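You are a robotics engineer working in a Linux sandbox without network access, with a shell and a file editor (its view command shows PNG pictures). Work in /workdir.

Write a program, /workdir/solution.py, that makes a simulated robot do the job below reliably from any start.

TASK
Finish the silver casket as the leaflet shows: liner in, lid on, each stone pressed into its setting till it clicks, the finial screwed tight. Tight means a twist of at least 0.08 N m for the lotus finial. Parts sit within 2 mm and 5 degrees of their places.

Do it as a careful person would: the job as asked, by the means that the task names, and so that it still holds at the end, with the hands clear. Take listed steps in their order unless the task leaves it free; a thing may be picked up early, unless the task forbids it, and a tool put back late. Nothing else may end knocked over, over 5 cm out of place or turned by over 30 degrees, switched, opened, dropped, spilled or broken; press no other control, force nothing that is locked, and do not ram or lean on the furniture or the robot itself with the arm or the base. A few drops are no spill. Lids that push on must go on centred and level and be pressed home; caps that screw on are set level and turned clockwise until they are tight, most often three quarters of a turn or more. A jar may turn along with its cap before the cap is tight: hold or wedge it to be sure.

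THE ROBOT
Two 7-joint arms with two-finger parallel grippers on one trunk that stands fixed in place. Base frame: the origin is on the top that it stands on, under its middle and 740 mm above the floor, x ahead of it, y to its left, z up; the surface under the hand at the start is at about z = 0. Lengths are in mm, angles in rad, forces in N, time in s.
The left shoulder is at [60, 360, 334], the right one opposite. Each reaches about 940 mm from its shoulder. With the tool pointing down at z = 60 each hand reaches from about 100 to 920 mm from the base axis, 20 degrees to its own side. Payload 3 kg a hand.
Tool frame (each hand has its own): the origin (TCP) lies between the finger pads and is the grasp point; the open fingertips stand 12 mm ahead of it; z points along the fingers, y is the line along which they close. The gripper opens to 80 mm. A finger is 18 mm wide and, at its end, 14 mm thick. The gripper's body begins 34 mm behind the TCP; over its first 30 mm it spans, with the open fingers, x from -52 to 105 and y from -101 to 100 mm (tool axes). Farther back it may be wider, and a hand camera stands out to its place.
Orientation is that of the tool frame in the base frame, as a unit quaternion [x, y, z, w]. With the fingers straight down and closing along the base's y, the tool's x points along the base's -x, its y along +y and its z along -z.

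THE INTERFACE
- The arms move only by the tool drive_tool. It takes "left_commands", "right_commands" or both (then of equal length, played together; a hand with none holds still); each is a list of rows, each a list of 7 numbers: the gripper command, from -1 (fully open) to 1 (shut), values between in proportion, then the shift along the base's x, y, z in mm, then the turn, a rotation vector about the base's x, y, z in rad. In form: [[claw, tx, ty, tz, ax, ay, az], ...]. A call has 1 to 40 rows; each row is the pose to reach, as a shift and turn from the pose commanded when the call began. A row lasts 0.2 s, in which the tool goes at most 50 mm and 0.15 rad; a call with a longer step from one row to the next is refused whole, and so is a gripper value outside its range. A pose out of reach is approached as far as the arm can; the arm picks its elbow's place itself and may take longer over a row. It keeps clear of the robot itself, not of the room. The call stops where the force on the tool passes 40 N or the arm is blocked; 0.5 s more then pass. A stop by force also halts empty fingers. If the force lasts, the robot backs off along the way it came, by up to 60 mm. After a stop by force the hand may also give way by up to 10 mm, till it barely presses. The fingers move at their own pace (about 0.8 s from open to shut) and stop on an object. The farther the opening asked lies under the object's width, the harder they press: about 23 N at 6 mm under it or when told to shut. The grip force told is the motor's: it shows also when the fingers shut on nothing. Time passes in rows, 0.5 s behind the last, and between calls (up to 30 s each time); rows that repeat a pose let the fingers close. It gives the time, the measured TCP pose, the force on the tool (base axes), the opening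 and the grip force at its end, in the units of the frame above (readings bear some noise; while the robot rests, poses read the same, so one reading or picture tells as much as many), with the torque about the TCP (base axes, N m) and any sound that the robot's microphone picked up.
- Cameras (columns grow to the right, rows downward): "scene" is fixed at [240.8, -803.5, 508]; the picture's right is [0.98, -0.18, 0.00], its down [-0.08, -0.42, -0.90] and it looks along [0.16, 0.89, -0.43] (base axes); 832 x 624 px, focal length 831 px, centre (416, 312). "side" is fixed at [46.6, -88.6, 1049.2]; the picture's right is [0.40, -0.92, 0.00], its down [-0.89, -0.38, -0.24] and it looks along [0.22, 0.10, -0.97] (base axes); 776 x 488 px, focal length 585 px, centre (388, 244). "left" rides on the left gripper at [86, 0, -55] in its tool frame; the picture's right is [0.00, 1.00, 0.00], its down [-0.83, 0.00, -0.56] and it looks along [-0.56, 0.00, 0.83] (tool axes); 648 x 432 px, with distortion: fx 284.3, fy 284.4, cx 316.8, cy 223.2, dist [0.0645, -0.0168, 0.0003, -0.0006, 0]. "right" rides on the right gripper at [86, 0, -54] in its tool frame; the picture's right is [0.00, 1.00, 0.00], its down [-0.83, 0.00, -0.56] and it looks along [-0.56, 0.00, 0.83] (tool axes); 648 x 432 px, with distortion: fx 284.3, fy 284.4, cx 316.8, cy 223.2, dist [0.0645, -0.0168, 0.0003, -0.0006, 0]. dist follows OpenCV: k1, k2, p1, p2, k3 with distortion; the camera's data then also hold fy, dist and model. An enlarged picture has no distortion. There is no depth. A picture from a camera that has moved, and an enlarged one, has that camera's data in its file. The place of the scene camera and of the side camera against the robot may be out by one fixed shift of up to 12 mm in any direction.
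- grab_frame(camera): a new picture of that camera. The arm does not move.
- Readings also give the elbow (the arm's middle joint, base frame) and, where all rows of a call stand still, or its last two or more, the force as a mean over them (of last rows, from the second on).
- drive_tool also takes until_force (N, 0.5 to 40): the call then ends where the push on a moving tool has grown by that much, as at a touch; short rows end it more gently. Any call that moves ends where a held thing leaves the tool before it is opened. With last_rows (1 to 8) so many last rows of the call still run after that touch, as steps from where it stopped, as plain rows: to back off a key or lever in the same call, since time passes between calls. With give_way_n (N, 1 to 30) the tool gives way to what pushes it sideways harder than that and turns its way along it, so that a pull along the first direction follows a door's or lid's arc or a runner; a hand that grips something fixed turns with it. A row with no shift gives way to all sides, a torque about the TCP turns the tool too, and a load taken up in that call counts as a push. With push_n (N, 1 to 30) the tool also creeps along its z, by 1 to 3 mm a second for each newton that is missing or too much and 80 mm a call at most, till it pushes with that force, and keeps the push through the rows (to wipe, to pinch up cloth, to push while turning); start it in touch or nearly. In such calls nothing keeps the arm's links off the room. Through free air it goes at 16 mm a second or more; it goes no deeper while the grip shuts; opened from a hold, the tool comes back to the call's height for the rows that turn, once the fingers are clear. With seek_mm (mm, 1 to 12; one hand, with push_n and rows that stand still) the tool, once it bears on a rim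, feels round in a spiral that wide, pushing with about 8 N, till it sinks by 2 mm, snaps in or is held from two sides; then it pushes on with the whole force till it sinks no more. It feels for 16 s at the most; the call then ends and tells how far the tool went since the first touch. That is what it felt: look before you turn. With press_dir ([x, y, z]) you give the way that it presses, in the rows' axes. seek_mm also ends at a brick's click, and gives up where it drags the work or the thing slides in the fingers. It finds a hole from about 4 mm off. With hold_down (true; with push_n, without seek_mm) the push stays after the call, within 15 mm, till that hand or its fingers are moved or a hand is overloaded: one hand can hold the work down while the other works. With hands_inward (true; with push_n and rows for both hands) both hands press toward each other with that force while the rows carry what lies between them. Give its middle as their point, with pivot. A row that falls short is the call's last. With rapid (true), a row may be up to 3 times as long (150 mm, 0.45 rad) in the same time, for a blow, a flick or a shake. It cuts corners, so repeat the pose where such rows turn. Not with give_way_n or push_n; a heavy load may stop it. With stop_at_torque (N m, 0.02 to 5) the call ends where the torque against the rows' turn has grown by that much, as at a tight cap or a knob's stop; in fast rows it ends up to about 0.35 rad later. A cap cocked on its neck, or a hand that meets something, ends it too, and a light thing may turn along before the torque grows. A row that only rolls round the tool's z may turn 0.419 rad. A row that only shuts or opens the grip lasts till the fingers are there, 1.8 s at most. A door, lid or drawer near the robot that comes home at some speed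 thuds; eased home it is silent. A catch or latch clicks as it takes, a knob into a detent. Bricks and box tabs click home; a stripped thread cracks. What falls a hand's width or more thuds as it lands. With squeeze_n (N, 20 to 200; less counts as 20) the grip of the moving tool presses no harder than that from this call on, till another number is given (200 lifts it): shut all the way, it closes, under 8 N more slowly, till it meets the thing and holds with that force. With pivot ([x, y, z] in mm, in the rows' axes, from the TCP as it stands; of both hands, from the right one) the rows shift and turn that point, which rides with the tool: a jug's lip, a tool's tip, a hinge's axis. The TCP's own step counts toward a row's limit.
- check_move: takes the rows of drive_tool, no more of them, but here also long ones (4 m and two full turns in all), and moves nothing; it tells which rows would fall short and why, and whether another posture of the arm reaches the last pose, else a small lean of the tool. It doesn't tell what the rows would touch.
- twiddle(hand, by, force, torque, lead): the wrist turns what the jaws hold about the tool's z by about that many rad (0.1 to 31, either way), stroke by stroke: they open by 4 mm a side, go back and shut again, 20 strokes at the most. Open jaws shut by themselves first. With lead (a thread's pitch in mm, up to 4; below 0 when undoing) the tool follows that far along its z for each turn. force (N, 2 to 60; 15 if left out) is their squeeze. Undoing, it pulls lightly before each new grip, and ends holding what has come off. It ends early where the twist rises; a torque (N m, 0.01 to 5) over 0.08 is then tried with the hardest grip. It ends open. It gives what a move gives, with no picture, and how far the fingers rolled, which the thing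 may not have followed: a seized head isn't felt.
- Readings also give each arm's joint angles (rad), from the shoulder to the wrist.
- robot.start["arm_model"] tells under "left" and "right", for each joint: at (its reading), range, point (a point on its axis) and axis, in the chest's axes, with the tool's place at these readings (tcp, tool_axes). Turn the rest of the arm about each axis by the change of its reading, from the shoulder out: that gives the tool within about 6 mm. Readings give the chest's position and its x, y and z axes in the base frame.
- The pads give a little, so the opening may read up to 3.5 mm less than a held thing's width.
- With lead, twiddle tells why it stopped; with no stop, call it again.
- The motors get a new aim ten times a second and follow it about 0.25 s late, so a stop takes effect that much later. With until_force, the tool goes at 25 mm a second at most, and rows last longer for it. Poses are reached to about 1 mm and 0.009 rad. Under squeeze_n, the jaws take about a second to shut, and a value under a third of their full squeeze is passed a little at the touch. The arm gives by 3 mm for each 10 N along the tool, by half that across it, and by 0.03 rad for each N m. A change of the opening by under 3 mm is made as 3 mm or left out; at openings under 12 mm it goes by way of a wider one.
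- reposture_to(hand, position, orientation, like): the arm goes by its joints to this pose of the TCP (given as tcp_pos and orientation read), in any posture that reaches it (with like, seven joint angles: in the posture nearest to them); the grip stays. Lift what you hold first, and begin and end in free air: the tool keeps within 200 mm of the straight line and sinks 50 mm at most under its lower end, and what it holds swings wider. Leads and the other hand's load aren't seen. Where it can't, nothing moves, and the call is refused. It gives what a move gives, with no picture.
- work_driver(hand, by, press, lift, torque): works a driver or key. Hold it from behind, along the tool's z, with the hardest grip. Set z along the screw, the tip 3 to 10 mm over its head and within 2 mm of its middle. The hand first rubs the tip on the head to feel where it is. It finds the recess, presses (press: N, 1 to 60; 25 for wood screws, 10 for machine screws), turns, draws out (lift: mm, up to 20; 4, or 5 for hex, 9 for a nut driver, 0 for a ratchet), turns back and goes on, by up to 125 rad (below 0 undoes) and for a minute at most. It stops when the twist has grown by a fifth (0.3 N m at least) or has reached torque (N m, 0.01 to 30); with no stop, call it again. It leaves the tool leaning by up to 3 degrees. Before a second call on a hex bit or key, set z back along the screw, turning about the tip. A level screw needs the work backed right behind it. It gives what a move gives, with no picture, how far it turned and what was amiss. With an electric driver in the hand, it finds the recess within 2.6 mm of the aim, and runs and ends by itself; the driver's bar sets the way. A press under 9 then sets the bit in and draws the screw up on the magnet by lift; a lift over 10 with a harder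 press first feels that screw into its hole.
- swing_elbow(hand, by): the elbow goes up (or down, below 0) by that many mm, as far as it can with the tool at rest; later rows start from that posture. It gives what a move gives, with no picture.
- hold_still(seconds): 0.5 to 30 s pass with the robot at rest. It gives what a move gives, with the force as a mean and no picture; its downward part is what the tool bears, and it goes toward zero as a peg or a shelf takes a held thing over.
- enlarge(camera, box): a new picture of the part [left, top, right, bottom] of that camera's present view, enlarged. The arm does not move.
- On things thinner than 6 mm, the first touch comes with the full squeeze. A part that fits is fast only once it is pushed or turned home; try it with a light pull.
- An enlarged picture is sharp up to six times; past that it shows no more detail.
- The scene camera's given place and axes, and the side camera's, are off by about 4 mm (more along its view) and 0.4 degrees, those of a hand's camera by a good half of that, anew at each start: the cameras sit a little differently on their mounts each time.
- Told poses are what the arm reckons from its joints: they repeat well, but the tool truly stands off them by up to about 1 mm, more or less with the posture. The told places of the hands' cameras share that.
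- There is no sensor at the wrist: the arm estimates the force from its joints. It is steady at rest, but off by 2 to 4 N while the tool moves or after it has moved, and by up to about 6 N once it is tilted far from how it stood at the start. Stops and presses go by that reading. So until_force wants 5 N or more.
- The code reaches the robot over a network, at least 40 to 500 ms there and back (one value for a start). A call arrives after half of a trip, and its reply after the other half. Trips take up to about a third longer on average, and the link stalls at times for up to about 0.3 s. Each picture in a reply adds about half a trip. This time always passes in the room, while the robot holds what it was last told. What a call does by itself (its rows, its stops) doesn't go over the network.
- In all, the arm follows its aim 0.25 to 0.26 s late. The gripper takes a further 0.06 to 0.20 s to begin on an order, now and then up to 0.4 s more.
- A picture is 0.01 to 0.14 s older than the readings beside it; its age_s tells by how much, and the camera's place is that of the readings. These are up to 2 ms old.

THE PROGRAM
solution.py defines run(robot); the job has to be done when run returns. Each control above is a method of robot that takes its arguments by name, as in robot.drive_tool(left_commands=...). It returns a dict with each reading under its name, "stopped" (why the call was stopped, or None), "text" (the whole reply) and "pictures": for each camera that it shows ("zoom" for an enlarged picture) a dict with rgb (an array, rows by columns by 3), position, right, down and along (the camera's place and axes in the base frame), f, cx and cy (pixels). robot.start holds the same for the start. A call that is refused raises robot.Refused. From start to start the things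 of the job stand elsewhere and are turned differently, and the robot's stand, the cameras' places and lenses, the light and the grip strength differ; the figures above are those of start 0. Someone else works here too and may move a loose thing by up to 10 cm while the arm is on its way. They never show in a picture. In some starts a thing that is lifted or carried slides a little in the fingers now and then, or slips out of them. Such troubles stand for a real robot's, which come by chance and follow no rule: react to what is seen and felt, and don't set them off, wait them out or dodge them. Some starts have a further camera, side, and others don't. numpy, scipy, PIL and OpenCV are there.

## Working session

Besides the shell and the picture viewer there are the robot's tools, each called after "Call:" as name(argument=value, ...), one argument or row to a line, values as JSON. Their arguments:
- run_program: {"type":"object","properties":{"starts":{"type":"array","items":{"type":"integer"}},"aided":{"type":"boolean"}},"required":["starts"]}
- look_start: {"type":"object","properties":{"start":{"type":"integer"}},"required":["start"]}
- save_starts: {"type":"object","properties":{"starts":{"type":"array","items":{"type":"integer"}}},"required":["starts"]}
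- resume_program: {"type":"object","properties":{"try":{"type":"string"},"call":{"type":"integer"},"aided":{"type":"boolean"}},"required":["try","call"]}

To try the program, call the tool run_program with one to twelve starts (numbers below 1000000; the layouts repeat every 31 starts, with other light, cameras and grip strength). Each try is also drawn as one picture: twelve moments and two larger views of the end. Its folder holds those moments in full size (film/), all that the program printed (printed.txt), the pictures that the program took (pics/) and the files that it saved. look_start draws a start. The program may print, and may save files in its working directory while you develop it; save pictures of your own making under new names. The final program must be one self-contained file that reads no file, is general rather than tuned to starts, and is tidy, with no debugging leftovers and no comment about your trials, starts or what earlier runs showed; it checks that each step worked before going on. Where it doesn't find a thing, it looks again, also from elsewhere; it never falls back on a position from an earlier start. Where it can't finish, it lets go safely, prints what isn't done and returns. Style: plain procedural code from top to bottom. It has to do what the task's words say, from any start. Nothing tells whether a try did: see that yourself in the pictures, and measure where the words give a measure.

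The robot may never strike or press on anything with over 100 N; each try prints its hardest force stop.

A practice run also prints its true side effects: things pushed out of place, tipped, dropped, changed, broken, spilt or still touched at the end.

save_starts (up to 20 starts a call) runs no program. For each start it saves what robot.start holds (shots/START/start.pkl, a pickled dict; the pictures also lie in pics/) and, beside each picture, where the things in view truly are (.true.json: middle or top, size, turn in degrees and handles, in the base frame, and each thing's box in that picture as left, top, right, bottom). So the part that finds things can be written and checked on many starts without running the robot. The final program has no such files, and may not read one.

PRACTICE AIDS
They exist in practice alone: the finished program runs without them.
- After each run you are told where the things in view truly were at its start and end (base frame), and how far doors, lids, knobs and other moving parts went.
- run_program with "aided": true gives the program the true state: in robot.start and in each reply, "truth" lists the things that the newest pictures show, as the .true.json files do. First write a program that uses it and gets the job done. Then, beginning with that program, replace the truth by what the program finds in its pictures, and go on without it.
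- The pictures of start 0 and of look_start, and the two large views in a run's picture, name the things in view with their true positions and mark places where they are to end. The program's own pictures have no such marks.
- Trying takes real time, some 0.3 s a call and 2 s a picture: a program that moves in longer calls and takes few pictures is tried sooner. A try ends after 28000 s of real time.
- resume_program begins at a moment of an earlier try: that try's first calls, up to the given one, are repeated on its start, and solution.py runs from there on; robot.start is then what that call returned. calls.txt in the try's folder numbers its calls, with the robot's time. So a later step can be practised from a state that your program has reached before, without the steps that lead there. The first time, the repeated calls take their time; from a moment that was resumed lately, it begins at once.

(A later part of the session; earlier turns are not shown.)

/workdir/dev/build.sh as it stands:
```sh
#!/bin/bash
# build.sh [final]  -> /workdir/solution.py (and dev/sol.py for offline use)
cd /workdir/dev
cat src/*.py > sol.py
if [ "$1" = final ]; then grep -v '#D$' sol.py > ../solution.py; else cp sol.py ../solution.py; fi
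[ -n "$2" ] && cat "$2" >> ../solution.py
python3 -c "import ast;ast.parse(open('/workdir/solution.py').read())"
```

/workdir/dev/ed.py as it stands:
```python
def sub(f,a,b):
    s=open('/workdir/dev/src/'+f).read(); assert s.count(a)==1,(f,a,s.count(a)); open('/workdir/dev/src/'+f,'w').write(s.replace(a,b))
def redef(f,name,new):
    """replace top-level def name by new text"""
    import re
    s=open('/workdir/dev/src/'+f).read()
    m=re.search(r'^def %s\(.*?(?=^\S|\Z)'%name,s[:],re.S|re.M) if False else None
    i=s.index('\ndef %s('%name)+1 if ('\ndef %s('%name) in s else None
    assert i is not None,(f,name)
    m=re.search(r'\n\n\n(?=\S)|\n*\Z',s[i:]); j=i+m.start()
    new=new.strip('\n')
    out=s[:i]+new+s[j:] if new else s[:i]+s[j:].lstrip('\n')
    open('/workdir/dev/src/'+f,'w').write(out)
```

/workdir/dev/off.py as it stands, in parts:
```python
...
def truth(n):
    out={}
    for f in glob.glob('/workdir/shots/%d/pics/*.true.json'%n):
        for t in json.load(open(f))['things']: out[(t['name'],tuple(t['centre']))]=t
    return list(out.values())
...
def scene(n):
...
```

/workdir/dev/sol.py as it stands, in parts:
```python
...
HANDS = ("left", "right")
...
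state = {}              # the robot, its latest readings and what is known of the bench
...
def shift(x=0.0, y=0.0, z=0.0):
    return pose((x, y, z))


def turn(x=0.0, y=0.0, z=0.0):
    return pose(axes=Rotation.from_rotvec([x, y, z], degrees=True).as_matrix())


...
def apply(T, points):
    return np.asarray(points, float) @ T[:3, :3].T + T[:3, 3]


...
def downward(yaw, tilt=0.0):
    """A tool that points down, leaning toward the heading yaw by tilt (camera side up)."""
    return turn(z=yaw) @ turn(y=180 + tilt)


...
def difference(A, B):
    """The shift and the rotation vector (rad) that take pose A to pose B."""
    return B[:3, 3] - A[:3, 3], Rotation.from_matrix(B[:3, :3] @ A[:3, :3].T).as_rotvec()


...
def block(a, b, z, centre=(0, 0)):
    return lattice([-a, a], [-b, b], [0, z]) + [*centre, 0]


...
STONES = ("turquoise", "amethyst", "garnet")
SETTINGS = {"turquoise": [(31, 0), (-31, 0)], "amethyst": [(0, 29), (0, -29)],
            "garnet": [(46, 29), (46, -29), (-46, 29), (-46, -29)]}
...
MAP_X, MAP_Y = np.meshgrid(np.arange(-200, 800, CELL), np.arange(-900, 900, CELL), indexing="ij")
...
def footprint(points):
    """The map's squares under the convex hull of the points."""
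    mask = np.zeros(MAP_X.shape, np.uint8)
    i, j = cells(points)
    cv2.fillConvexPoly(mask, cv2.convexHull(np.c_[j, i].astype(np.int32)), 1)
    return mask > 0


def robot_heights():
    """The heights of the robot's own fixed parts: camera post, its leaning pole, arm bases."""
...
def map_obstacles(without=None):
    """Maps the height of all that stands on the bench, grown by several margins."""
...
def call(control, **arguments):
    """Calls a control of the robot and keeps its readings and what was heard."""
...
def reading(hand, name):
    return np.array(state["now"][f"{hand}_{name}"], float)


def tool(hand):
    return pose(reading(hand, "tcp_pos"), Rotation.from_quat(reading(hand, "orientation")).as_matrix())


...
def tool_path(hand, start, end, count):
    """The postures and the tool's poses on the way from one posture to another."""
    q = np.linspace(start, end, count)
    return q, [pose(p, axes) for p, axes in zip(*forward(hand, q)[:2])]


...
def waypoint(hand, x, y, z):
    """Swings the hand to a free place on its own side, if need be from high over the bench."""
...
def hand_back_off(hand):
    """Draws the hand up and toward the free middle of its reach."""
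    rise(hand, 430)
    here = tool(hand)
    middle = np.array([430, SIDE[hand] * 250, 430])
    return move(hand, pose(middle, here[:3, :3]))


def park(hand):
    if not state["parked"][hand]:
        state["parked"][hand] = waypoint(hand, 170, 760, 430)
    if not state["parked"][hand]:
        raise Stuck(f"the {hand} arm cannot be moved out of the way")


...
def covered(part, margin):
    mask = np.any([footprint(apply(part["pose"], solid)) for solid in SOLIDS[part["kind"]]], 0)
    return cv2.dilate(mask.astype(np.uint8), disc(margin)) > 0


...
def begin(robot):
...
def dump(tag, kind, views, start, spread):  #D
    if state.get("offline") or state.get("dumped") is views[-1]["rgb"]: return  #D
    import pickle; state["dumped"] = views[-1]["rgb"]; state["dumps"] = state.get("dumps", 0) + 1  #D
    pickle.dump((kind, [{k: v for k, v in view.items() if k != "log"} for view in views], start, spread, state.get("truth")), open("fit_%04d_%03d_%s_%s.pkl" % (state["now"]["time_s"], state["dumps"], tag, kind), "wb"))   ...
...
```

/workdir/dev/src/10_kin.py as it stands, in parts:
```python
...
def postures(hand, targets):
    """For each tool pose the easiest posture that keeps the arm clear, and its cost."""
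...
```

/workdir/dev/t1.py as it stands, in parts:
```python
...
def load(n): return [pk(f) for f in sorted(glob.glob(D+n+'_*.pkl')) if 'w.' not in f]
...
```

View /workdir/v/m.png

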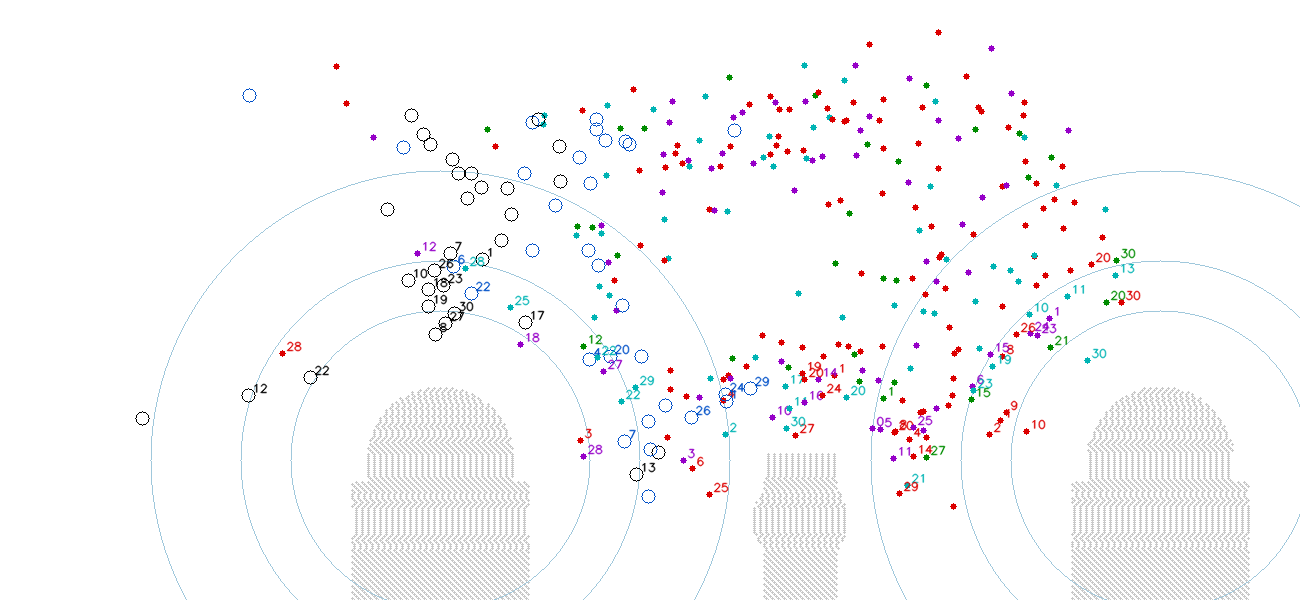

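View /workdir/start0/pics/000_scene.png

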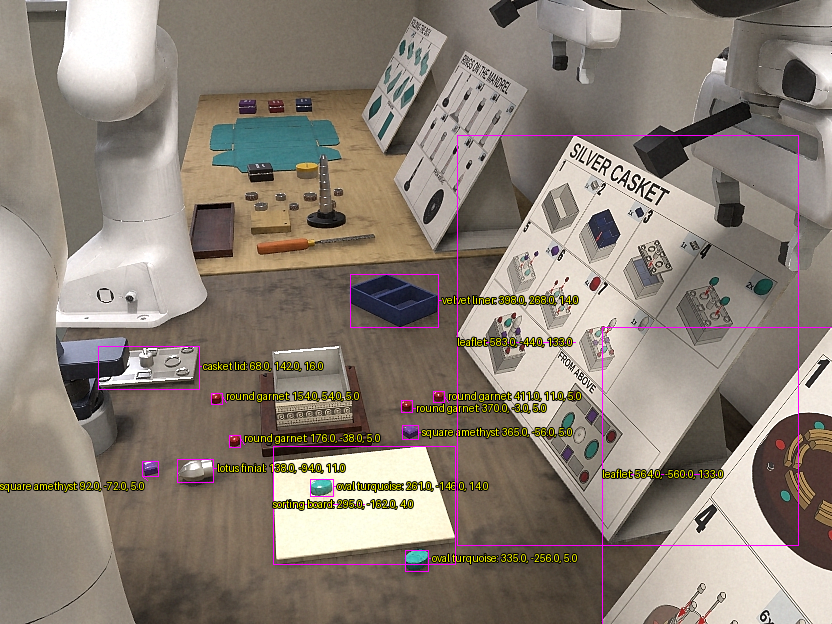

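```bash
cd /workdir; ls runs/021_start3 | head -30; grep -i "refused" runs/021_start3/trace.txt | cut -c1-420 | head -5; grep -c . runs/021_start3/calls.txt; grep check_move runs/021_start3/calls.txt | tail -3 | cut -c1-300; grep -rh "fall short" runs/*/printed.txt | cut -c1-600 | sort | uniq | head -12
```

```text
calls.txt
film
film.png
fit_0561_021_stone_amethyst.pkl
fit_0574_022_stone_amethyst.pkl
fit_0609_023_stone_amethyst.pkl
fit_0629_024_shape_lid.pkl
fit_0629_025_held_amethyst.pkl
fit_0679_026_stone_amethyst.pkl
fit_0684_027_stone_amethyst.pkl
fit_0703_028_shape_lid.pkl
fit_0703_029_held_amethyst.pkl
fit_0749_030_stone_garnet.pkl
fit_0768_031_shape_lid.pkl
fit_0768_032_held_garnet.pkl
fit_0828_033_stone_garnet.pkl
fit_0866_034_stone_garnet.pkl
fit_0899_035_stone_garnet.pkl
fit_0919_036_shape_lid.pkl
fit_0919_037_held_garnet.pkl
fit_1016_038_stone_garnet.pkl
fit_1113_039_stone_garnet.pkl
fit_1207_040_stone_garnet.pkl
pics
printed.txt
solution.py
state_04_545.20.pkl
state_05_669.50.pkl
state_06_740.90.pkl
state_07_806.60.pkl
[563] swing refused right [ 59.24 117.39 150.  ] [ 1.37  0.11  0.2   2.48 -0.04  0.56 -3.04] it found no way there; nothing moved
[565] swing refused right [ 59.24 117.39 150.  ] [ 1.37  0.11  0.2   2.48 -0.04  0.56 -3.04] it found no way there; nothing moved
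[814] swing refused left [  14. -152.  150.] [ 1.37  0.2   0.28  2.35 -0.1   0.6  -0.63] it found no way there; nothing moved
[818] swing refused left [  14. -152.  150.] [ 1.37  0.2   0.28  2.35 -0.1   0.6  -0.63] it found no way there; nothing moved
[818] swing refused left [  14. -152.  150.] [ 1.37  0.2   0.28  2.35 -0.1   0.6  -2.2 ] it found no way there; nothing moved
1126
1123 1412.2 s check_move
1124 1412.6 s check_move
1126 1413.5 s check_move
40 right hand would fall short: row 6 (row 6: the arm would meet the robot's body; short by 5.0 mm and 0.017 rad; no clear posture reaches the last pose from here; it does with the tool turned by [-0.122, 0.157, -0.175] rad about the base axes)
lid 5 right hand would fall short: row 8 (row 8: the arm is stretched; short by 12.0 mm and 0.175 rad; no clear posture reaches the last pose from here; it does with the tool turned by [0.489, -0.175, 0.0] rad about the base axes)
lid 7 right hand would fall short: row 7 (row 7: the arm would meet the other arm; short by 0.0 mm and 0.087 rad; no clear posture reaches the last pose from here; it does with the tool turned by [-0.07, 0.244, 0.0] rad about the base axes)
lid 8 right hand would fall short: row 3, 4 (row 3: the arm would meet the other arm; short by 12.0 mm and 0.14 rad; no clear posture reaches the last pose from here; it does with the tool turned by [0.087, 0.227, 0.07] rad about the base axes)
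{'stopped': None, 'text': "right hand would fall short: row 5 (row 5: the arm would meet the robot's body; short by 39.0 mm and 0.0 rad; no clear posture reaches the last pose from here)", 'right hand would fall short': "row 5 (row 5: the arm would meet the robot's body; short by 39.0 mm and 0.0 rad; no clear posture reaches the last pose from here)", 'truth': [{'name': 'velvet liner', 'centre': [119.0, 74.0, 14.0], 'size': [108.0, 72.0, 28.0], 'yaw': -109.0, 'tilt': 0, 'foot_top_z': [0.0, 28.0]}, {'name': 'casket lid', 'centre': [261.0, 318.0, 16.0], 'size': [118.0, 82.0, 32.0], 'yaw': 21.0, 
{'stopped': None, 'text': 'right hand would fall short: row 1, 2, 3, 4, 5, 6 (row 1: joint 4 at its end (1 is at the shoulder); short by 9.0 mm and 0.0 rad; no clear posture reaches the last pose from here)', 'right hand would fall short': 'row 1, 2, 3, 4, 5, 6 (row 1: joint 4 at its end (1 is at the shoulder); short by 9.0 mm and 0.0 rad; no clear posture reaches the last pose from here)', 'truth': [{'name': 'velvet liner', 'centre': [119.0, 74.0, 14.0], 'size': [108.0, 72.0, 28.0], 'yaw': -109.0, 'tilt': 0, 'foot_top_z': [0.0, 28.0]}, {'name': 'casket lid', 'centre': [261.0, 318.0, 16.0], 's
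```

```bash
cd /workdir; cat > dev/p1.py <<'E'

def probe(hand, S, E):
    import re
    q, c = postures(hand, [S])
    if not np.isfinite(c[0]): return None
    start = tool(hand)
    tools = tool_path(hand, reading(hand, "joint angles"), q[0], 8)[1][1:-1] + [S, E]
    rows = {f"{hand}_commands": [[0.0, *np.concatenate(difference(start, T)).tolist()] for T in tools]}
    try: text = call("check_move", **rows)["text"]
    except state["robot"].Refused as r: text = "REFUSED " + str(r)
    return dict(hand=hand, S=S, E=E, q=q[0], text=text)

def run(robot):
    import pickle
    begin(robot)
    for hand in HANDS: hand_back_off(hand)
    park("left")
    state["ground"] = 0 * state["ground"]; map_obstacles()
    waypoint("right", 400, 100, 250)
    out = []
    for tag, c, dirs, far in (("post", (0, 0), (-60, -30, 0, 30, 60), 300), ("base", (60, 360), (-75, -50, -25), 300)):
        for d in dirs:
            u = np.array([np.cos(np.radians(d)), np.sin(np.radians(d))])
            for z in (15, 120):
                for rel, tilt in ((0, 0), (90, 0), (180, 0), (270, 0), (45, 0), (0, 45), (180, -30)):
                    R = downward(d + rel, tilt)
                    r = probe("right", shift(*(np.array(c) + far * u), z) @ R, shift(*c, z) @ R)
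                    if r: out.append(dict(r, tag=tag, d=d, z=z, rel=rel, tilt=tilt, far=far))
    pickle.dump((out, reading("left", "joint angles"), reading("right", "joint angles")), open("probes.pkl", "wb"))
E
dev/build.sh dev /workdir/dev/p1.py
```

```text
(no output)
```

Call:
run_program(
  starts=[3],
)

```text
start 3: the program ran to its end; ended at 15 s after 86 calls; force stops 0; side effects: none; picture: runs/022_start3/film.png
truly, at the start (base frame, mm): velvet liner middle [270.0, 268.0, 14.0], turned -26.0 degrees; casket lid middle [311.0, 413.0, 16.0], turned 83.0 degrees; oval turquoise middle [250.0, -210.0, 6.0], turned -156.0 degrees; oval turquoise middle [309.0, 73.0, 6.0], turned -86.0 degrees; square amethyst middle [352.0, 89.0, 5.0], turned 28.0 degrees; square amethyst middle [60.0, 117.0, 5.0], turned -94.0 degrees; round garnet middle [384.0, 22.0, 5.0], turned 119.0 degrees; round garnet middle [214.0, -202.0, 5.0], turned 44.0 degrees; round garnet middle [80.0, 220.0, 5.0], turned 176.0 degrees; round garnet middle [14.0, -153.0, 5.0], turned -42.0 degrees; lotus finial middle [359.0, -98.0, 11.0], turned 168.0 degrees; leaflet middle [547.0, 113.0, 133.0], turned -81.0 degrees; leaflet middle [514.0, -460.0, 133.0], turned -90.0 degrees; teal-stone link middle [303.0, -292.0, 25.0], turned -90.0 degrees; sorting board middle [233.0, -75.0, 4.0], turned -90.0 degrees
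truly, at the end (base frame, mm): velvet liner middle [270.0, 268.0, 14.0], turned -26.0 degrees; casket lid middle [311.0, 413.0, 16.0], turned 83.0 degrees; oval turquoise middle [250.0, -210.0, 6.0], turned -156.0 degrees; oval turquoise middle [309.0, 73.0, 6.0], turned -86.0 degrees; square amethyst middle [352.0, 89.0, 5.0], turned 28.0 degrees; square amethyst middle [60.0, 117.0, 5.0], turned -94.0 degrees; round garnet middle [384.0, 22.0, 5.0], turned 119.0 degrees; round garnet middle [214.0, -202.0, 5.0], turned 44.0 degrees; round garnet middle [14.0, -153.0, 5.0], turned -42.0 degrees; lotus finial middle [359.0, -98.0, 11.0], turned 168.0 degrees; sorting board middle [233.0, -75.0, 4.0], turned -90.0 degrees; leaflet middle [547.0, 113.0, 133.0], turned -81.0 degrees; teal-stone link middle [303.0, -292.0, 25.0], turned -90.0 degrees; teal-stone link middle [243.0, -292.0, 25.0], turned -90.0 degrees; link rest middle [240.0, -292.0, 7.0], turned -90.0 degrees; silver casket middle [213.0, 110.0, 32.0], turned -90.0 degrees
```

```bash
cd /workdir; cat > dev/a1.py <<'E'
import pickle,re,sys,numpy as np
out,ql,qr=pickle.load(open(sys.argv[1],'rb'))
print(len(out))
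for o in out:
    t=o['text']; m=re.search(r'row ([\d, ]+) \(row (\d+): (.*?); short by ([\d.]+) mm and ([\d.]+)',t)
    print(o['tag'],o['d'],o['z'],o['rel'],o['tilt'],(m.group(1),m.group(3)[-22:],m.group(4),m.group(5)) if m else t[:90])
E
python3 dev/a1.py runs/022_start3/probes.pkl
```

```text
80
post -60 15 270 0 ('7, 8', " meet the robot's body", '70.0', '4.835')
post -60 15 45 0 ('7, 8', " meet the robot's body", '81.0', '0.75')
post -60 15 180 -30 ('7, 8', '(1 is at the shoulder)', '109.0', '0.279')
post -30 15 0 0 ('8', " meet the robot's body", '167.0', '0.0')
post -30 15 90 0 ('8', " meet the robot's body", '167.0', '0.0')
post -30 15 180 0 ('8', " meet the robot's body", '86.0', '0.0')
post -30 15 270 0 ('8', " meet the robot's body", '145.0', '0.0')
post -30 15 45 0 ('8', " meet the robot's body", '167.0', '0.0')
post -30 15 0 45 ('8', " meet the robot's body", '48.0', '0.0')
post -30 15 180 -30 ('8', " meet the robot's body", '55.0', '0.0')
post -30 120 0 45 ('8', " meet the robot's body", '28.0', '0.0')
post -30 120 180 -30 ('8', " meet the robot's body", '25.0', '0.0')
post 0 15 0 0 ('8', " meet the robot's body", '142.0', '0.0')
post 0 15 90 0 ('8', " meet the robot's body", '144.0', '0.0')
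post 0 15 180 0 ('8', " meet the robot's body", '86.0', '0.0')
post 0 15 270 0 ('6, 7, 8', " meet the robot's body", '1.0', '0.157')
post 0 15 45 0 ('8', " meet the robot's body", '91.0', '0.0')
post 0 15 0 45 ('8', " meet the robot's body", '48.0', '0.0')
post 0 15 180 -30 ('8', " meet the robot's body", '55.0', '0.0')
post 0 120 0 0 ('8', " meet the robot's body", '109.0', '0.0')
post 0 120 90 0 ('8', " meet the robot's body", '106.0', '0.0')
post 0 120 180 0 ('8', " meet the robot's body", '57.0', '0.0')
post 0 120 45 0 ('8', " meet the robot's body", '39.0', '0.0')
post 0 120 0 45 ('8', " meet the robot's body", '25.0', '0.0')
post 0 120 180 -30 ('8', " meet the robot's body", '23.0', '0.0')
post 30 15 0 0 ('8', " meet the robot's body", '142.0', '0.0')
post 30 15 90 0 ('8', " meet the robot's body", '144.0', '0.0')
post 30 15 180 0 ('8', " meet the robot's body", '86.0', '0.0')
post 30 15 270 0 ('8', " meet the robot's body", '155.0', '0.0')
post 30 15 45 0 ('8', " meet the robot's body", '95.0', '0.0')
post 30 15 0 45 ('8', " meet the robot's body", '50.0', '0.0')
post 30 15 180 -30 ('8', " meet the robot's body", '56.0', '0.0')
post 30 120 0 0 ('8', " meet the robot's body", '116.0', '0.0')
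post 30 120 90 0 ('8', " meet the robot's body", '114.0', '0.0')
post 30 120 180 0 ('8', " meet the robot's body", '59.0', '0.0')
post 30 120 45 0 ('8', " meet the robot's body", '50.0', '0.0')
post 30 120 0 45 ('8', " meet the robot's body", '28.0', '0.0')
post 30 120 180 -30 ('8', " meet the robot's body", '25.0', '0.0')
base -75 15 0 0 ('6, 7, 8', " meet the robot's body", '4.0', '0.367')
base -75 15 90 0 ('8', " meet the robot's body", '208.0', '0.0')
base -75 15 180 0 ('8', " meet the robot's body", '157.0', '0.0')
base -75 15 270 0 ('8', " meet the robot's body", '205.0', '0.0')
base -75 15 45 0 ('8', " meet the robot's body", '169.0', '0.0')
base -75 15 0 45 ('7, 8', " meet the robot's body", '5.0', '0.035')
base -75 15 180 -30 ('8', " meet the robot's body", '126.0', '0.0')
base -75 120 0 0 ('6, 7, 8', " meet the robot's body", '4.0', '0.454')
base -75 120 90 0 ('8', 'uld meet the other arm', '172.0', '0.0')
base -75 120 180 0 ('8', 'uld meet the other arm', '149.0', '0.0')
base -75 120 270 0 ('8', 'uld meet the other arm', '170.0', '0.0')
base -75 120 45 0 ('8', " meet the robot's body", '151.0', '0.0')
base -75 120 0 45 ('8', 'uld meet the other arm', '110.0', '0.0')
base -75 120 180 -30 ('8', " meet the robot's body", '110.0', '0.0')
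base -50 15 0 0 ('8', " meet the robot's body", '214.0', '0.0')
base -50 15 90 0 ('8', " meet the robot's body", '209.0', '0.0')
base -50 15 180 0 ('8', " meet the robot's body", '158.0', '0.0')
base -50 15 270 0 ('7, 8', " meet the robot's body", '8.0', '0.838')
base -50 15 45 0 ('8', " meet the robot's body", '169.0', '0.0')
base -50 15 0 45 ('8', " meet the robot's body", '137.0', '0.0')
base -50 15 180 -30 ('8', " meet the robot's body", '128.0', '0.0')
base -50 120 0 0 ('8', 'uld meet the other arm', '183.0', '0.0')
base -50 120 90 0 ('8', 'uld meet the other arm', '184.0', '0.0')
base -50 120 180 0 ('8', 'uld meet the other arm', '184.0', '0.0')
base -50 120 270 0 ('7, 8', " meet the robot's body", '7.0', '0.908')
base -50 120 45 0 ('8', 'uld meet the other arm', '184.0', '0.0')
base -50 120 0 45 ('8', 'uld meet the other arm', '122.0', '0.0')
base -50 120 180 -30 ('8', " meet the robot's body", '109.0', '0.0')
base -25 15 0 0 ('8', " meet the robot's body", '213.0', '0.0')
base -25 15 90 0 ('8', " meet the robot's body", '208.0', '0.0')
base -25 15 180 0 ('8', 'uld meet the other arm', '157.0', '0.0')
base -25 15 270 0 ('7, 8', " meet the robot's body", '7.0', '0.541')
base -25 15 45 0 ('8', " meet the robot's body", '165.0', '0.0')
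base -25 15 0 45 ('8', " meet the robot's body", '137.0', '0.0')
base -25 15 180 -30 ('8', " meet the robot's body", '126.0', '0.0')
base -25 120 0 0 ('8', 'uld meet the other arm', '213.0', '0.0')
base -25 120 90 0 ('8', 'uld meet the other arm', '201.0', '0.0')
base -25 120 180 0 ('8', 'uld meet the other arm', '196.0', '0.0')
base -25 120 270 0 ('7, 8', 'uld meet the other arm', '6.0', '0.576')
base -25 120 45 0 ('8', 'uld meet the other arm', '202.0', '0.0')
base -25 120 0 45 ('8', " meet the robot's body", '117.0', '0.0')
base -25 120 180 -30 ('8', " meet the robot's body", '117.0', '0.0')
```

```bash
cd /workdir; python3 - <<'E'
s=open('dev/p1.py').read()
i=s.index('    out = []')
s=s[:i]+'''    out = []
    for x in (220, 300, 400):
        for z in (20, 150):
            for rel, tilt in ((0, 0), (180, 0), (270, 45), (90, -30), (0, 45)):
                R = downward(rel, tilt)
                r = probe("right", shift(x, 100, z) @ R, shift(x, 600, z) @ R)
                if r: out.append(dict(r, tag="cross", d=x, z=z, rel=rel, tilt=tilt, far=0))
    for d in (-90, -45, 0, 45, 80):
        u = np.array([np.cos(np.radians(d)), np.sin(np.radians(d))]); c = (60, -360)
        for z in (20, 90):
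            for rel, tilt in ((0, 45), (0, 30), (0, 15), (180, -30), (180, 0), (40, 45)):
                R = downward(d + rel, tilt)
                r = probe("right", shift(*(np.array(c) + 300 * u), z) @ R, shift(*c, z) @ R)
                if r: out.append(dict(r, tag="own", d=d, z=z, rel=rel, tilt=tilt, far=300))
    pickle.dump((out, reading("left", "joint angles"), reading("right", "joint angles")), open("probes.pkl", "wb"))
'''
open('dev/p2.py','w').write(s)
E
dev/build.sh dev /workdir/dev/p2.py; python3 -c "
import sys; sys.path.insert(0,'dev')
from sol import *
print(downward(0,45)[:3,:3].round(2))"
```

```text
[[-0.71  0.   -0.71]
 [ 0.    1.    0.  ]
 [ 0.71  0.   -0.71]]
```

Call:
run_program(
  starts=[3],
  aided=true,
)

```text
start 3: the program ran to its end; ended at 15 s after 91 calls; force stops 0; side effects: none; picture: runs/023_start3/film.png
truly, at the start (base frame, mm): velvet liner middle [270.0, 268.0, 14.0], turned -26.0 degrees; casket lid middle [311.0, 413.0, 16.0], turned 83.0 degrees; oval turquoise middle [250.0, -210.0, 6.0], turned -156.0 degrees; oval turquoise middle [309.0, 73.0, 6.0], turned -86.0 degrees; square amethyst middle [352.0, 89.0, 5.0], turned 28.0 degrees; square amethyst middle [60.0, 117.0, 5.0], turned -94.0 degrees; round garnet middle [384.0, 22.0, 5.0], turned 119.0 degrees; round garnet middle [214.0, -202.0, 5.0], turned 44.0 degrees; round garnet middle [80.0, 220.0, 5.0], turned 176.0 degrees; round garnet middle [14.0, -153.0, 5.0], turned -42.0 degrees; lotus finial middle [359.0, -98.0, 11.0], turned 168.0 degrees; leaflet middle [547.0, 113.0, 133.0], turned -81.0 degrees; leaflet middle [514.0, -460.0, 133.0], turned -90.0 degrees; teal-stone link middle [303.0, -292.0, 25.0], turned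 -90.0 degrees; sorting board middle [233.0, -75.0, 4.0], turned -90.0 degrees
truly, at the end (base frame, mm): velvet liner middle [270.0, 268.0, 14.0], turned -26.0 degrees; casket lid middle [311.0, 413.0, 16.0], turned 83.0 degrees; oval turquoise middle [250.0, -210.0, 6.0], turned -156.0 degrees; oval turquoise middle [309.0, 73.0, 6.0], turned -86.0 degrees; square amethyst middle [352.0, 89.0, 5.0], turned 28.0 degrees; square amethyst middle [60.0, 117.0, 5.0], turned -94.0 degrees; round garnet middle [384.0, 22.0, 5.0], turned 119.0 degrees; round garnet middle [214.0, -202.0, 5.0], turned 44.0 degrees; round garnet middle [14.0, -153.0, 5.0], turned -42.0 degrees; lotus finial middle [359.0, -98.0, 11.0], turned 168.0 degrees; sorting board middle [233.0, -75.0, 4.0], turned -90.0 degrees; leaflet middle [547.0, 113.0, 133.0], turned -81.0 degrees; teal-stone link middle [303.0, -292.0, 25.0], turned -90.0 degrees; teal-stone link middle [243.0, -292.0, 25.0], turned -90.0 degrees; link rest middle [240.0, -292.0, 7.0], turned -90.0 degrees; silver casket middle [213.0, 110.0, 32.0], turned -90.0 degrees
```

```bash
cd /workdir; python3 dev/a1.py runs/023_start3/probes.pkl | sed "s/meet the //; s/(1 is at the shoulder)/J/; s/[(')]//g" | awk '{printf "%s | ", $0; if (NR%2==0) print ""}'
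```

```text
85 | cross 220 20 0 0 8, " robots body", 343.0, 0.0 | 
cross 220 20 180 0 8, uld other arm, 210.0, 0.0 | cross 220 20 270 45 8, " robots body", 304.0, 0.0 | 
cross 220 20 90 -30 8, " robots body", 314.0, 0.0 | cross 220 20 0 45 8, the arm is stretched, 232.0, 0.0 | 
cross 220 150 0 0 8, uld other arm, 351.0, 0.0 | cross 220 150 180 0 8, uld other arm, 350.0, 0.0 | 
cross 220 150 270 45 8, uld other arm, 300.0, 0.0 | cross 220 150 90 -30 8, uld other arm, 275.0, 0.0 | 
cross 220 150 0 45 8, the arm is stretched, 216.0, 0.0 | cross 300 20 0 0 8, the arm is stretched, 197.0, 0.0 | 
cross 300 20 180 0 8, the arm is stretched, 197.0, 0.0 | cross 300 20 270 45 8, " robots body", 136.0, 0.0 | 
cross 300 20 90 -30 8, the arm is stretched, 125.0, 0.0 | cross 300 20 0 45 8, the arm is stretched, 272.0, 0.0 | 
cross 300 150 0 0 8, uld other arm, 288.0, 0.0 | cross 300 150 180 0 8, uld other arm, 275.0, 0.0 | 
cross 300 150 270 45 8, J, 215.0, 0.0 | cross 300 150 90 -30 8, uld other arm, 263.0, 0.0 | 
cross 300 150 0 45 8, the arm is stretched, 257.0, 0.0 | cross 400 20 0 0 8, the arm is stretched, 235.0, 0.0 | 
cross 400 20 180 0 8, the arm is stretched, 236.0, 0.0 | cross 400 20 270 45 8, J, 144.0, 0.0 | 
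cross 400 20 90 -30 8, the arm is stretched, 157.0, 0.0 | cross 400 20 0 45 8, the arm is stretched, 341.0, 0.0 | 
cross 400 150 0 0 8, the arm is stretched, 227.0, 0.0 | cross 400 150 180 0 8, the arm is stretched, 228.0, 0.0 | 
cross 400 150 270 45 8, J, 130.0, 0.0 | cross 400 150 90 -30 8, the arm is stretched, 136.0, 0.0 | 
cross 400 150 0 45 8, the arm is stretched, 326.0, 0.0 | own -90 20 0 45 8, " robots body", 123.0, 0.0 | 
own -90 20 0 30 8, " robots body", 150.0, 0.0 | own -90 20 0 15 8, " robots body", 178.0, 0.0 | 
own -90 20 180 -30 8, J, 148.0, 0.0 | own -90 20 180 0 8, " robots body", 144.0, 0.0 | 
own -90 20 40 45 8, " robots body", 122.0, 0.0 | own -90 90 0 45 8, " robots body", 120.0, 0.0 | 
own -90 90 0 30 8, J, 144.0, 0.0 | own -90 90 0 15 8, J, 206.0, 0.0 | 
own -90 90 180 -30 8, " robots body", 171.0, 0.0 | own -90 90 40 45 8, " robots body", 133.0, 0.0 | 
own -45 20 0 45 8, " robots body", 130.0, 0.0 | own -45 20 0 30 8, " robots body", 158.0, 0.0 | 
own -45 20 0 15 8, " robots body", 183.0, 0.0 | own -45 20 180 -30 8, J, 149.0, 0.0 | 
own -45 20 180 0 8, " robots body", 148.0, 0.0 | own -45 20 40 45 8, " robots body", 127.0, 0.0 | 
own -45 90 0 45 8, " robots body", 123.0, 0.0 | own -45 90 0 30 8, J, 144.0, 0.0 | 
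own -45 90 0 15 8, J, 206.0, 0.0 | own -45 90 180 -30 8, " robots body", 170.0, 0.0 | 
own -45 90 40 45 8, " robots body", 139.0, 0.0 | own 0 20 0 45 8, " robots body", 136.0, 0.0 | 
own 0 20 0 30 8, " robots body", 164.0, 0.0 | own 0 20 0 15 8, " robots body", 190.0, 0.0 | 
own 0 20 180 -30 8, J, 149.0, 0.017 | own 0 20 180 0 8, " robots body", 155.0, 0.0 | 
own 0 20 40 45 8, " robots body", 134.0, 0.0 | own 0 90 0 45 8, " robots body", 111.0, 0.0 | 
own 0 90 0 30 8, " robots body", 154.0, 0.0 | own 0 90 0 15 8, J, 209.0, 0.0 | 
own 0 90 180 -30 8, " robots body", 172.0, 0.0 | own 0 90 40 45 8, J, 145.0, 0.0 | 
own 45 20 0 45 8, " robots body", 139.0, 0.0 | own 45 20 0 30 8, J, 167.0, 0.0 | 
own 45 20 0 15 8, " robots body", 194.0, 0.0 | own 45 20 180 -30 7, 8, " robots body", 3.0, 0.401 | 
own 45 20 180 0 8, " robots body", 163.0, 0.0 | own 45 20 40 45 8, " robots body", 137.0, 0.0 | 
own 45 90 0 45 8, J, 127.0, 0.0 | own 45 90 0 30 8, J, 145.0, 0.0 | 
own 45 90 0 15 8, J, 206.0, 0.0 | own 45 90 180 -30 7, 8, " robots body", 2.0, 0.384 | 
own 45 90 40 45 8, J, 147.0, 0.0 | own 80 20 0 45 7, 8, " robots body", 26.0, 0.087 | 
own 80 20 0 30 7, 8, " robots body", 18.0, 0.052 | own 80 20 0 15 7, 8, " robots body", 16.0, 0.035 | 
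own 80 20 180 -30 6, 7, 8, " robots body", 13.0, 1.361 | own 80 20 180 0 6, 7, 8, " robots body", 6.0, 0.506 | 
own 80 20 40 45 7, 8, " robots body", 41.0, 0.227 | own 80 90 0 45 8, " robots body", 112.0, 0.0 | 
own 80 90 0 30 8, J, 145.0, 0.0 | own 80 90 0 15 8, J, 206.0, 0.0 | 
own 80 90 180 -30 6, 7, 8, " robots body", 10.0, 1.239 | own 80 90 40 45 7, 8, " robots body", 9.0, 0.052 | 
```

```bash
cd /workdir
cat >> dev/off.py <<'E'
def ideal(n):
    """scene from the truth"""
    start(n); T=truth(n); by=lambda k:[t for t in T if t['name'].endswith(k)]
    def P(kind,t,h): return dict(kind=kind,score=1,pose=shift(*t['centre'])@turn(z=t['yaw'])@turn(y=t['tilt'])@shift(z=-h))
    board=[P('board',t,4) for t in by('board')]
    c=by('silver casket'); casket=P('casket',c[0],32) if c else dict(kind='casket',score=1,pose=shift(*CASK[n],0)@turn(z=-90))
    casket['set']=True
    parts=[casket]+board+[P('liner',t,14) for t in by('liner')]+[P('lid',t,16) for t in by('lid') if 'casket' in t['name']]+[P(k,t,5) for k in STONES for t in by(k)]+[P('finial',t,17) for t in by('finial')]
    g=1.45*(MAP_X-505)
    for t in by('leaflet'):
        o=(MAP_X-t['centre'][0]+1j*(MAP_Y-t['centre'][1]))*np.exp(-1j*np.radians(t['yaw']+90))
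        g=np.maximum(g,1.45*(o.real+96+4)-5*np.maximum(np.abs(o.imag)-225,0))
    g=g.clip(0,272)+900*(MAP_X>690)
    g=np.max([g,np.clip(1.4*(np.abs(MAP_Y-casket['pose'][1,3])-450),0,210),robot_heights()],0)
    for t in by('link rest'): g=np.maximum(g,43*footprint(apply(shift(*t['centre'])@turn(z=t['yaw']),block(t['size'][0]/2,t['size'][1]/2,1))))
    state['ground']=g.astype(np.float32); state['parts']=parts; state['floor']=8.0*covered(board[0],0) if board else 0*MAP_X
    by=lambda k:[p for p in parts if p['kind']==k]; lid=(by('lid')+[dict(kind='lid',pose=casket['pose']@shift(z=46))])[0]
    return [dict(kind='liner',host=casket,at=(0,0,16),proud=0,p=p) for p in by('liner')]+[dict(kind='lid',host=casket,at=(0,0,46),proud=0,p=p) for p in by('lid')]+[dict(kind=k,host=lid,at=(*a,10),proud=1.5,p=p) for k in STONES for a,p in zip(SETTINGS[k],by(k))]+[dict(kind='finial',host=lid,at=(0,0,24),proud=4,p=p) for p in by('finial')]
CASK={0:(263,10)}
E
cd dev; python3 - <<'E'
from off import *
for n in range(31):
    T=truth(n); f=lambda k:[tuple(int(v) for v in t['centre'][:2]) for t in T if t['name'].endswith(k)]
    print(n,'casket',f('silver casket'),'board',f('board'),'lid',f('casket lid'),'liner',f('liner'),'n',[len(f(k)) for k in STONES+('finial',)],'rest',f('link rest'))
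E
```

```text
0 casket [] board [(295, -162)] lid [(68, 142)] liner [(398, 268)] n [2, 2, 4, 1] rest []
1 casket [(263, 60)] board [(283, -125)] lid [(261, 318)] liner [(119, 74)] n [2, 2, 4, 1] rest []
2 casket [(263, 60)] board [] lid [(376, 370)] liner [(376, 171)] n [2, 2, 4, 1] rest []
3 casket [] board [(233, -75)] lid [(311, 413)] liner [(270, 268)] n [2, 2, 4, 1] rest []
4 casket [] board [(377, -124)] lid [(361, 348)] liner [(161, 211)] n [2, 2, 4, 1] rest []
5 casket [] board [(242, -183)] lid [(280, 299)] liner [(164, 159)] n [2, 2, 4, 1] rest []
6 casket [(263, 110)] board [(294, -67)] lid [(405, 389)] liner [(254, 347)] n [2, 2, 4, 1] rest []
7 casket [(263, 110)] board [] lid [(267, 350)] liner [(79, 176)] n [2, 2, 4, 1] rest []
8 casket [] board [(357, -136)] lid [(186, 365)] liner [(347, 276)] n [2, 2, 4, 1] rest []
9 casket [] board [] lid [(306, 289)] liner [(115, 135)] n [2, 2, 4, 1] rest [(290, -342)]
10 casket [(213, 60)] board [(233, -125)] lid [(240, 392)] liner [(24, 152)] n [2, 2, 4, 1] rest []
11 casket [] board [] lid [(332, 293)] liner [(71, 150)] n [2, 2, 2, 1] rest []
12 casket [] board [(319, 88)] lid [(125, 552)] liner [(373, 397)] n [2, 2, 4, 1] rest []
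13 casket [] board [] lid [(46, 164)] liner [(255, 202)] n [2, 2, 4, 1] rest [(240, -392)]
14 casket [] board [(283, -125)] lid [(347, 342)] liner [(363, 221)] n [2, 2, 4, 1] rest [(290, -342)]
15 casket [] board [] lid [(374, 241)] liner [(390, 66)] n [2, 2, 4, 1] rest [(290, -392)]
16 casket [] board [(303, -122)] lid [(347, 329)] liner [(380, 195)] n [2, 2, 4, 1] rest []
17 casket [] board [] lid [(198, 275)] liner [(391, 204)] n [2, 2, 4, 1] rest [(290, -342)]
18 casket [] board [] lid [(231, 372)] liner [(337, 210)] n [2, 2, 4, 1] rest [(240, -292)]
19 casket [] board [(298, -59)] lid [(214, 372)] liner [(99, 152)] n [2, 2, 3, 1] rest []
20 casket [] board [] lid [(401, 262)] liner [(164, 190)] n [2, 2, 4, 1] rest [(290, -392)]
21 casket [] board [] lid [(386, 377)] liner [(379, 175)] n [2, 2, 4, 1] rest [(290, -342)]
22 casket [(263, 160)] board [(283, -25)] lid [(143, 490)] liner [(227, 329)] n [2, 2, 4, 1] rest []
23 casket [(263, 60)] board [] lid [(235, 357)] liner [(315, 245)] n [2, 2, 4, 1] rest []
24 casket [(263, 60)] board [] lid [(339, 240)] liner [(126, 75)] n [2, 2, 4, 1] rest []
25 casket [] board [] lid [(322, 333)] liner [(401, 204)] n [2, 2, 4, 1] rest []
26 casket [] board [] lid [(250, 366)] liner [(103, 109)] n [2, 2, 4, 1] rest [(290, -342)]
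27 casket [(263, 60)] board [(280, -136)] lid [(197, 355)] liner [(270, 212)] n [2, 2, 4, 1] rest []
28 casket [(263, 460)] board [] lid [(102, 658)] liner [(425, 551)] n [2, 2, 4, 1] rest []
29 casket [(263, 60)] board [(300, -135)] lid [(333, 319)] liner [(132, 50)] n [2, 2, 4, 1] rest []
30 casket [] board [] lid [(207, 346)] liner [(215, 178)] n [2, 2, 4, 1] rest [(240, -392)]
```

```bash
cd /workdir/dev; python3 - <<'E'
from off import *
C={}
for n in range(31):
    T=truth(n); f=lambda k:[tuple(int(v) for v in t['centre'][:2]) for t in T if t['name'].endswith(k)]
    c=f('silver casket')
    c=c or [(x-301,y+570) for (x,y),t in zip(f('leaflet'),[t for t in T if t['name']=='leaflet']) if t['yaw']==-90 and x in(514,564)]
    c=c or [(x-27,y+402) for x,y in f('link rest')]
    c=c or [(263 if x in(233,293,353) else 213,y+402) for x,y in f('teal-stone link')]
    if c: C[n]=c[0]
    else: print(n,[(t['name'],t['centre']) for t in T if not any(k in t['name'] for k in STONES)])
print(C)
E
```

```text
11 [('velvet liner', [71.0, 150.0, 14.0]), ('casket lid', [332.0, 293.0, 16.0]), ('lotus finial', [392.0, 180.0, 11.0]), ('leaflet', [551.0, 149.0, 133.0])]
25 [('velvet liner', [401.0, 204.0, 14.0]), ('casket lid', [322.0, 333.0, 16.0]), ('lotus finial', [240.0, -96.0, 19.0]), ('leaflet', [583.0, 240.0, 133.0]), ('hand file', [309.0, 684.0, 8.0])]
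{0: (263, 10), 1: (263, 60), 2: (263, 60), 3: (213, 110), 4: (263, 60), 5: (213, 10), 6: (263, 110), 7: (263, 110), 8: (263, 60), 9: (263, 60), 10: (213, 60), 12: (263, 260), 13: (213, 10), 14: (263, 60), 15: (263, 10), 16: (263, 60), 17: (263, 60), 18: (213, 110), 19: (263, 110), 20: (263, 10), 21: (263, 60), 22: (263, 160), 23: (263, 60), 24: (263, 60), 26: (263, 60), 27: (263, 60), 28: (263, 460), 29: (263, 60), 30: (213, 10)}
```

```bash
cd /workdir/dev; python3 - <<'E'
from off import *
for n in (11,25): print(scene(n)[0]['host']['pose'][:2,3])
from ed import *
s=open('off.py').read().replace("CASK={0:(263,10)}","CASK={0: (263, 10), 1: (263, 60), 2: (263, 60), 3: (213, 110), 4: (263, 60), 5: (213, 10), 6: (263, 110), 7: (263, 110), 8: (263, 60), 9: (263, 60), 10: (213, 60), 12: (263, 260), 13: (213, 10), 14: (263, 60), 15: (263, 10), 16: (263, 60), 17: (263, 60), 18: (213, 110), 19: (263, 110), 20: (263, 10), 21: (263, 60), 22: (263, 160), 23: (263, 60), 24: (263, 60), 26: (263, 60), 27: (263, 60), 28: (263, 460), 29: (263, 60), 30: (213, 10),11:(213,60),25:(263,160)}")
open('off.py','w').write(s)
E
ls ../runs/013_start10/pics | head -30
```

```text
[264.  62.]
[264. 158.]
000_left.json
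000_left.png
000_right.json
000_right.png
000_scene.json
000_scene.png
000_side.json
000_side.png
011_zoom.json
011_zoom.png
015_zoom.json
015_zoom.png
016_right.json
016_right.png
018_right.json
018_right.png
020_right.json
020_right.png
027_zoom.json
027_zoom.png
030_zoom.json
030_zoom.png
031_left.json
031_left.png
034_left.json
034_left.png
036_left.json
036_left.png
038_left.json
038_left.png
```

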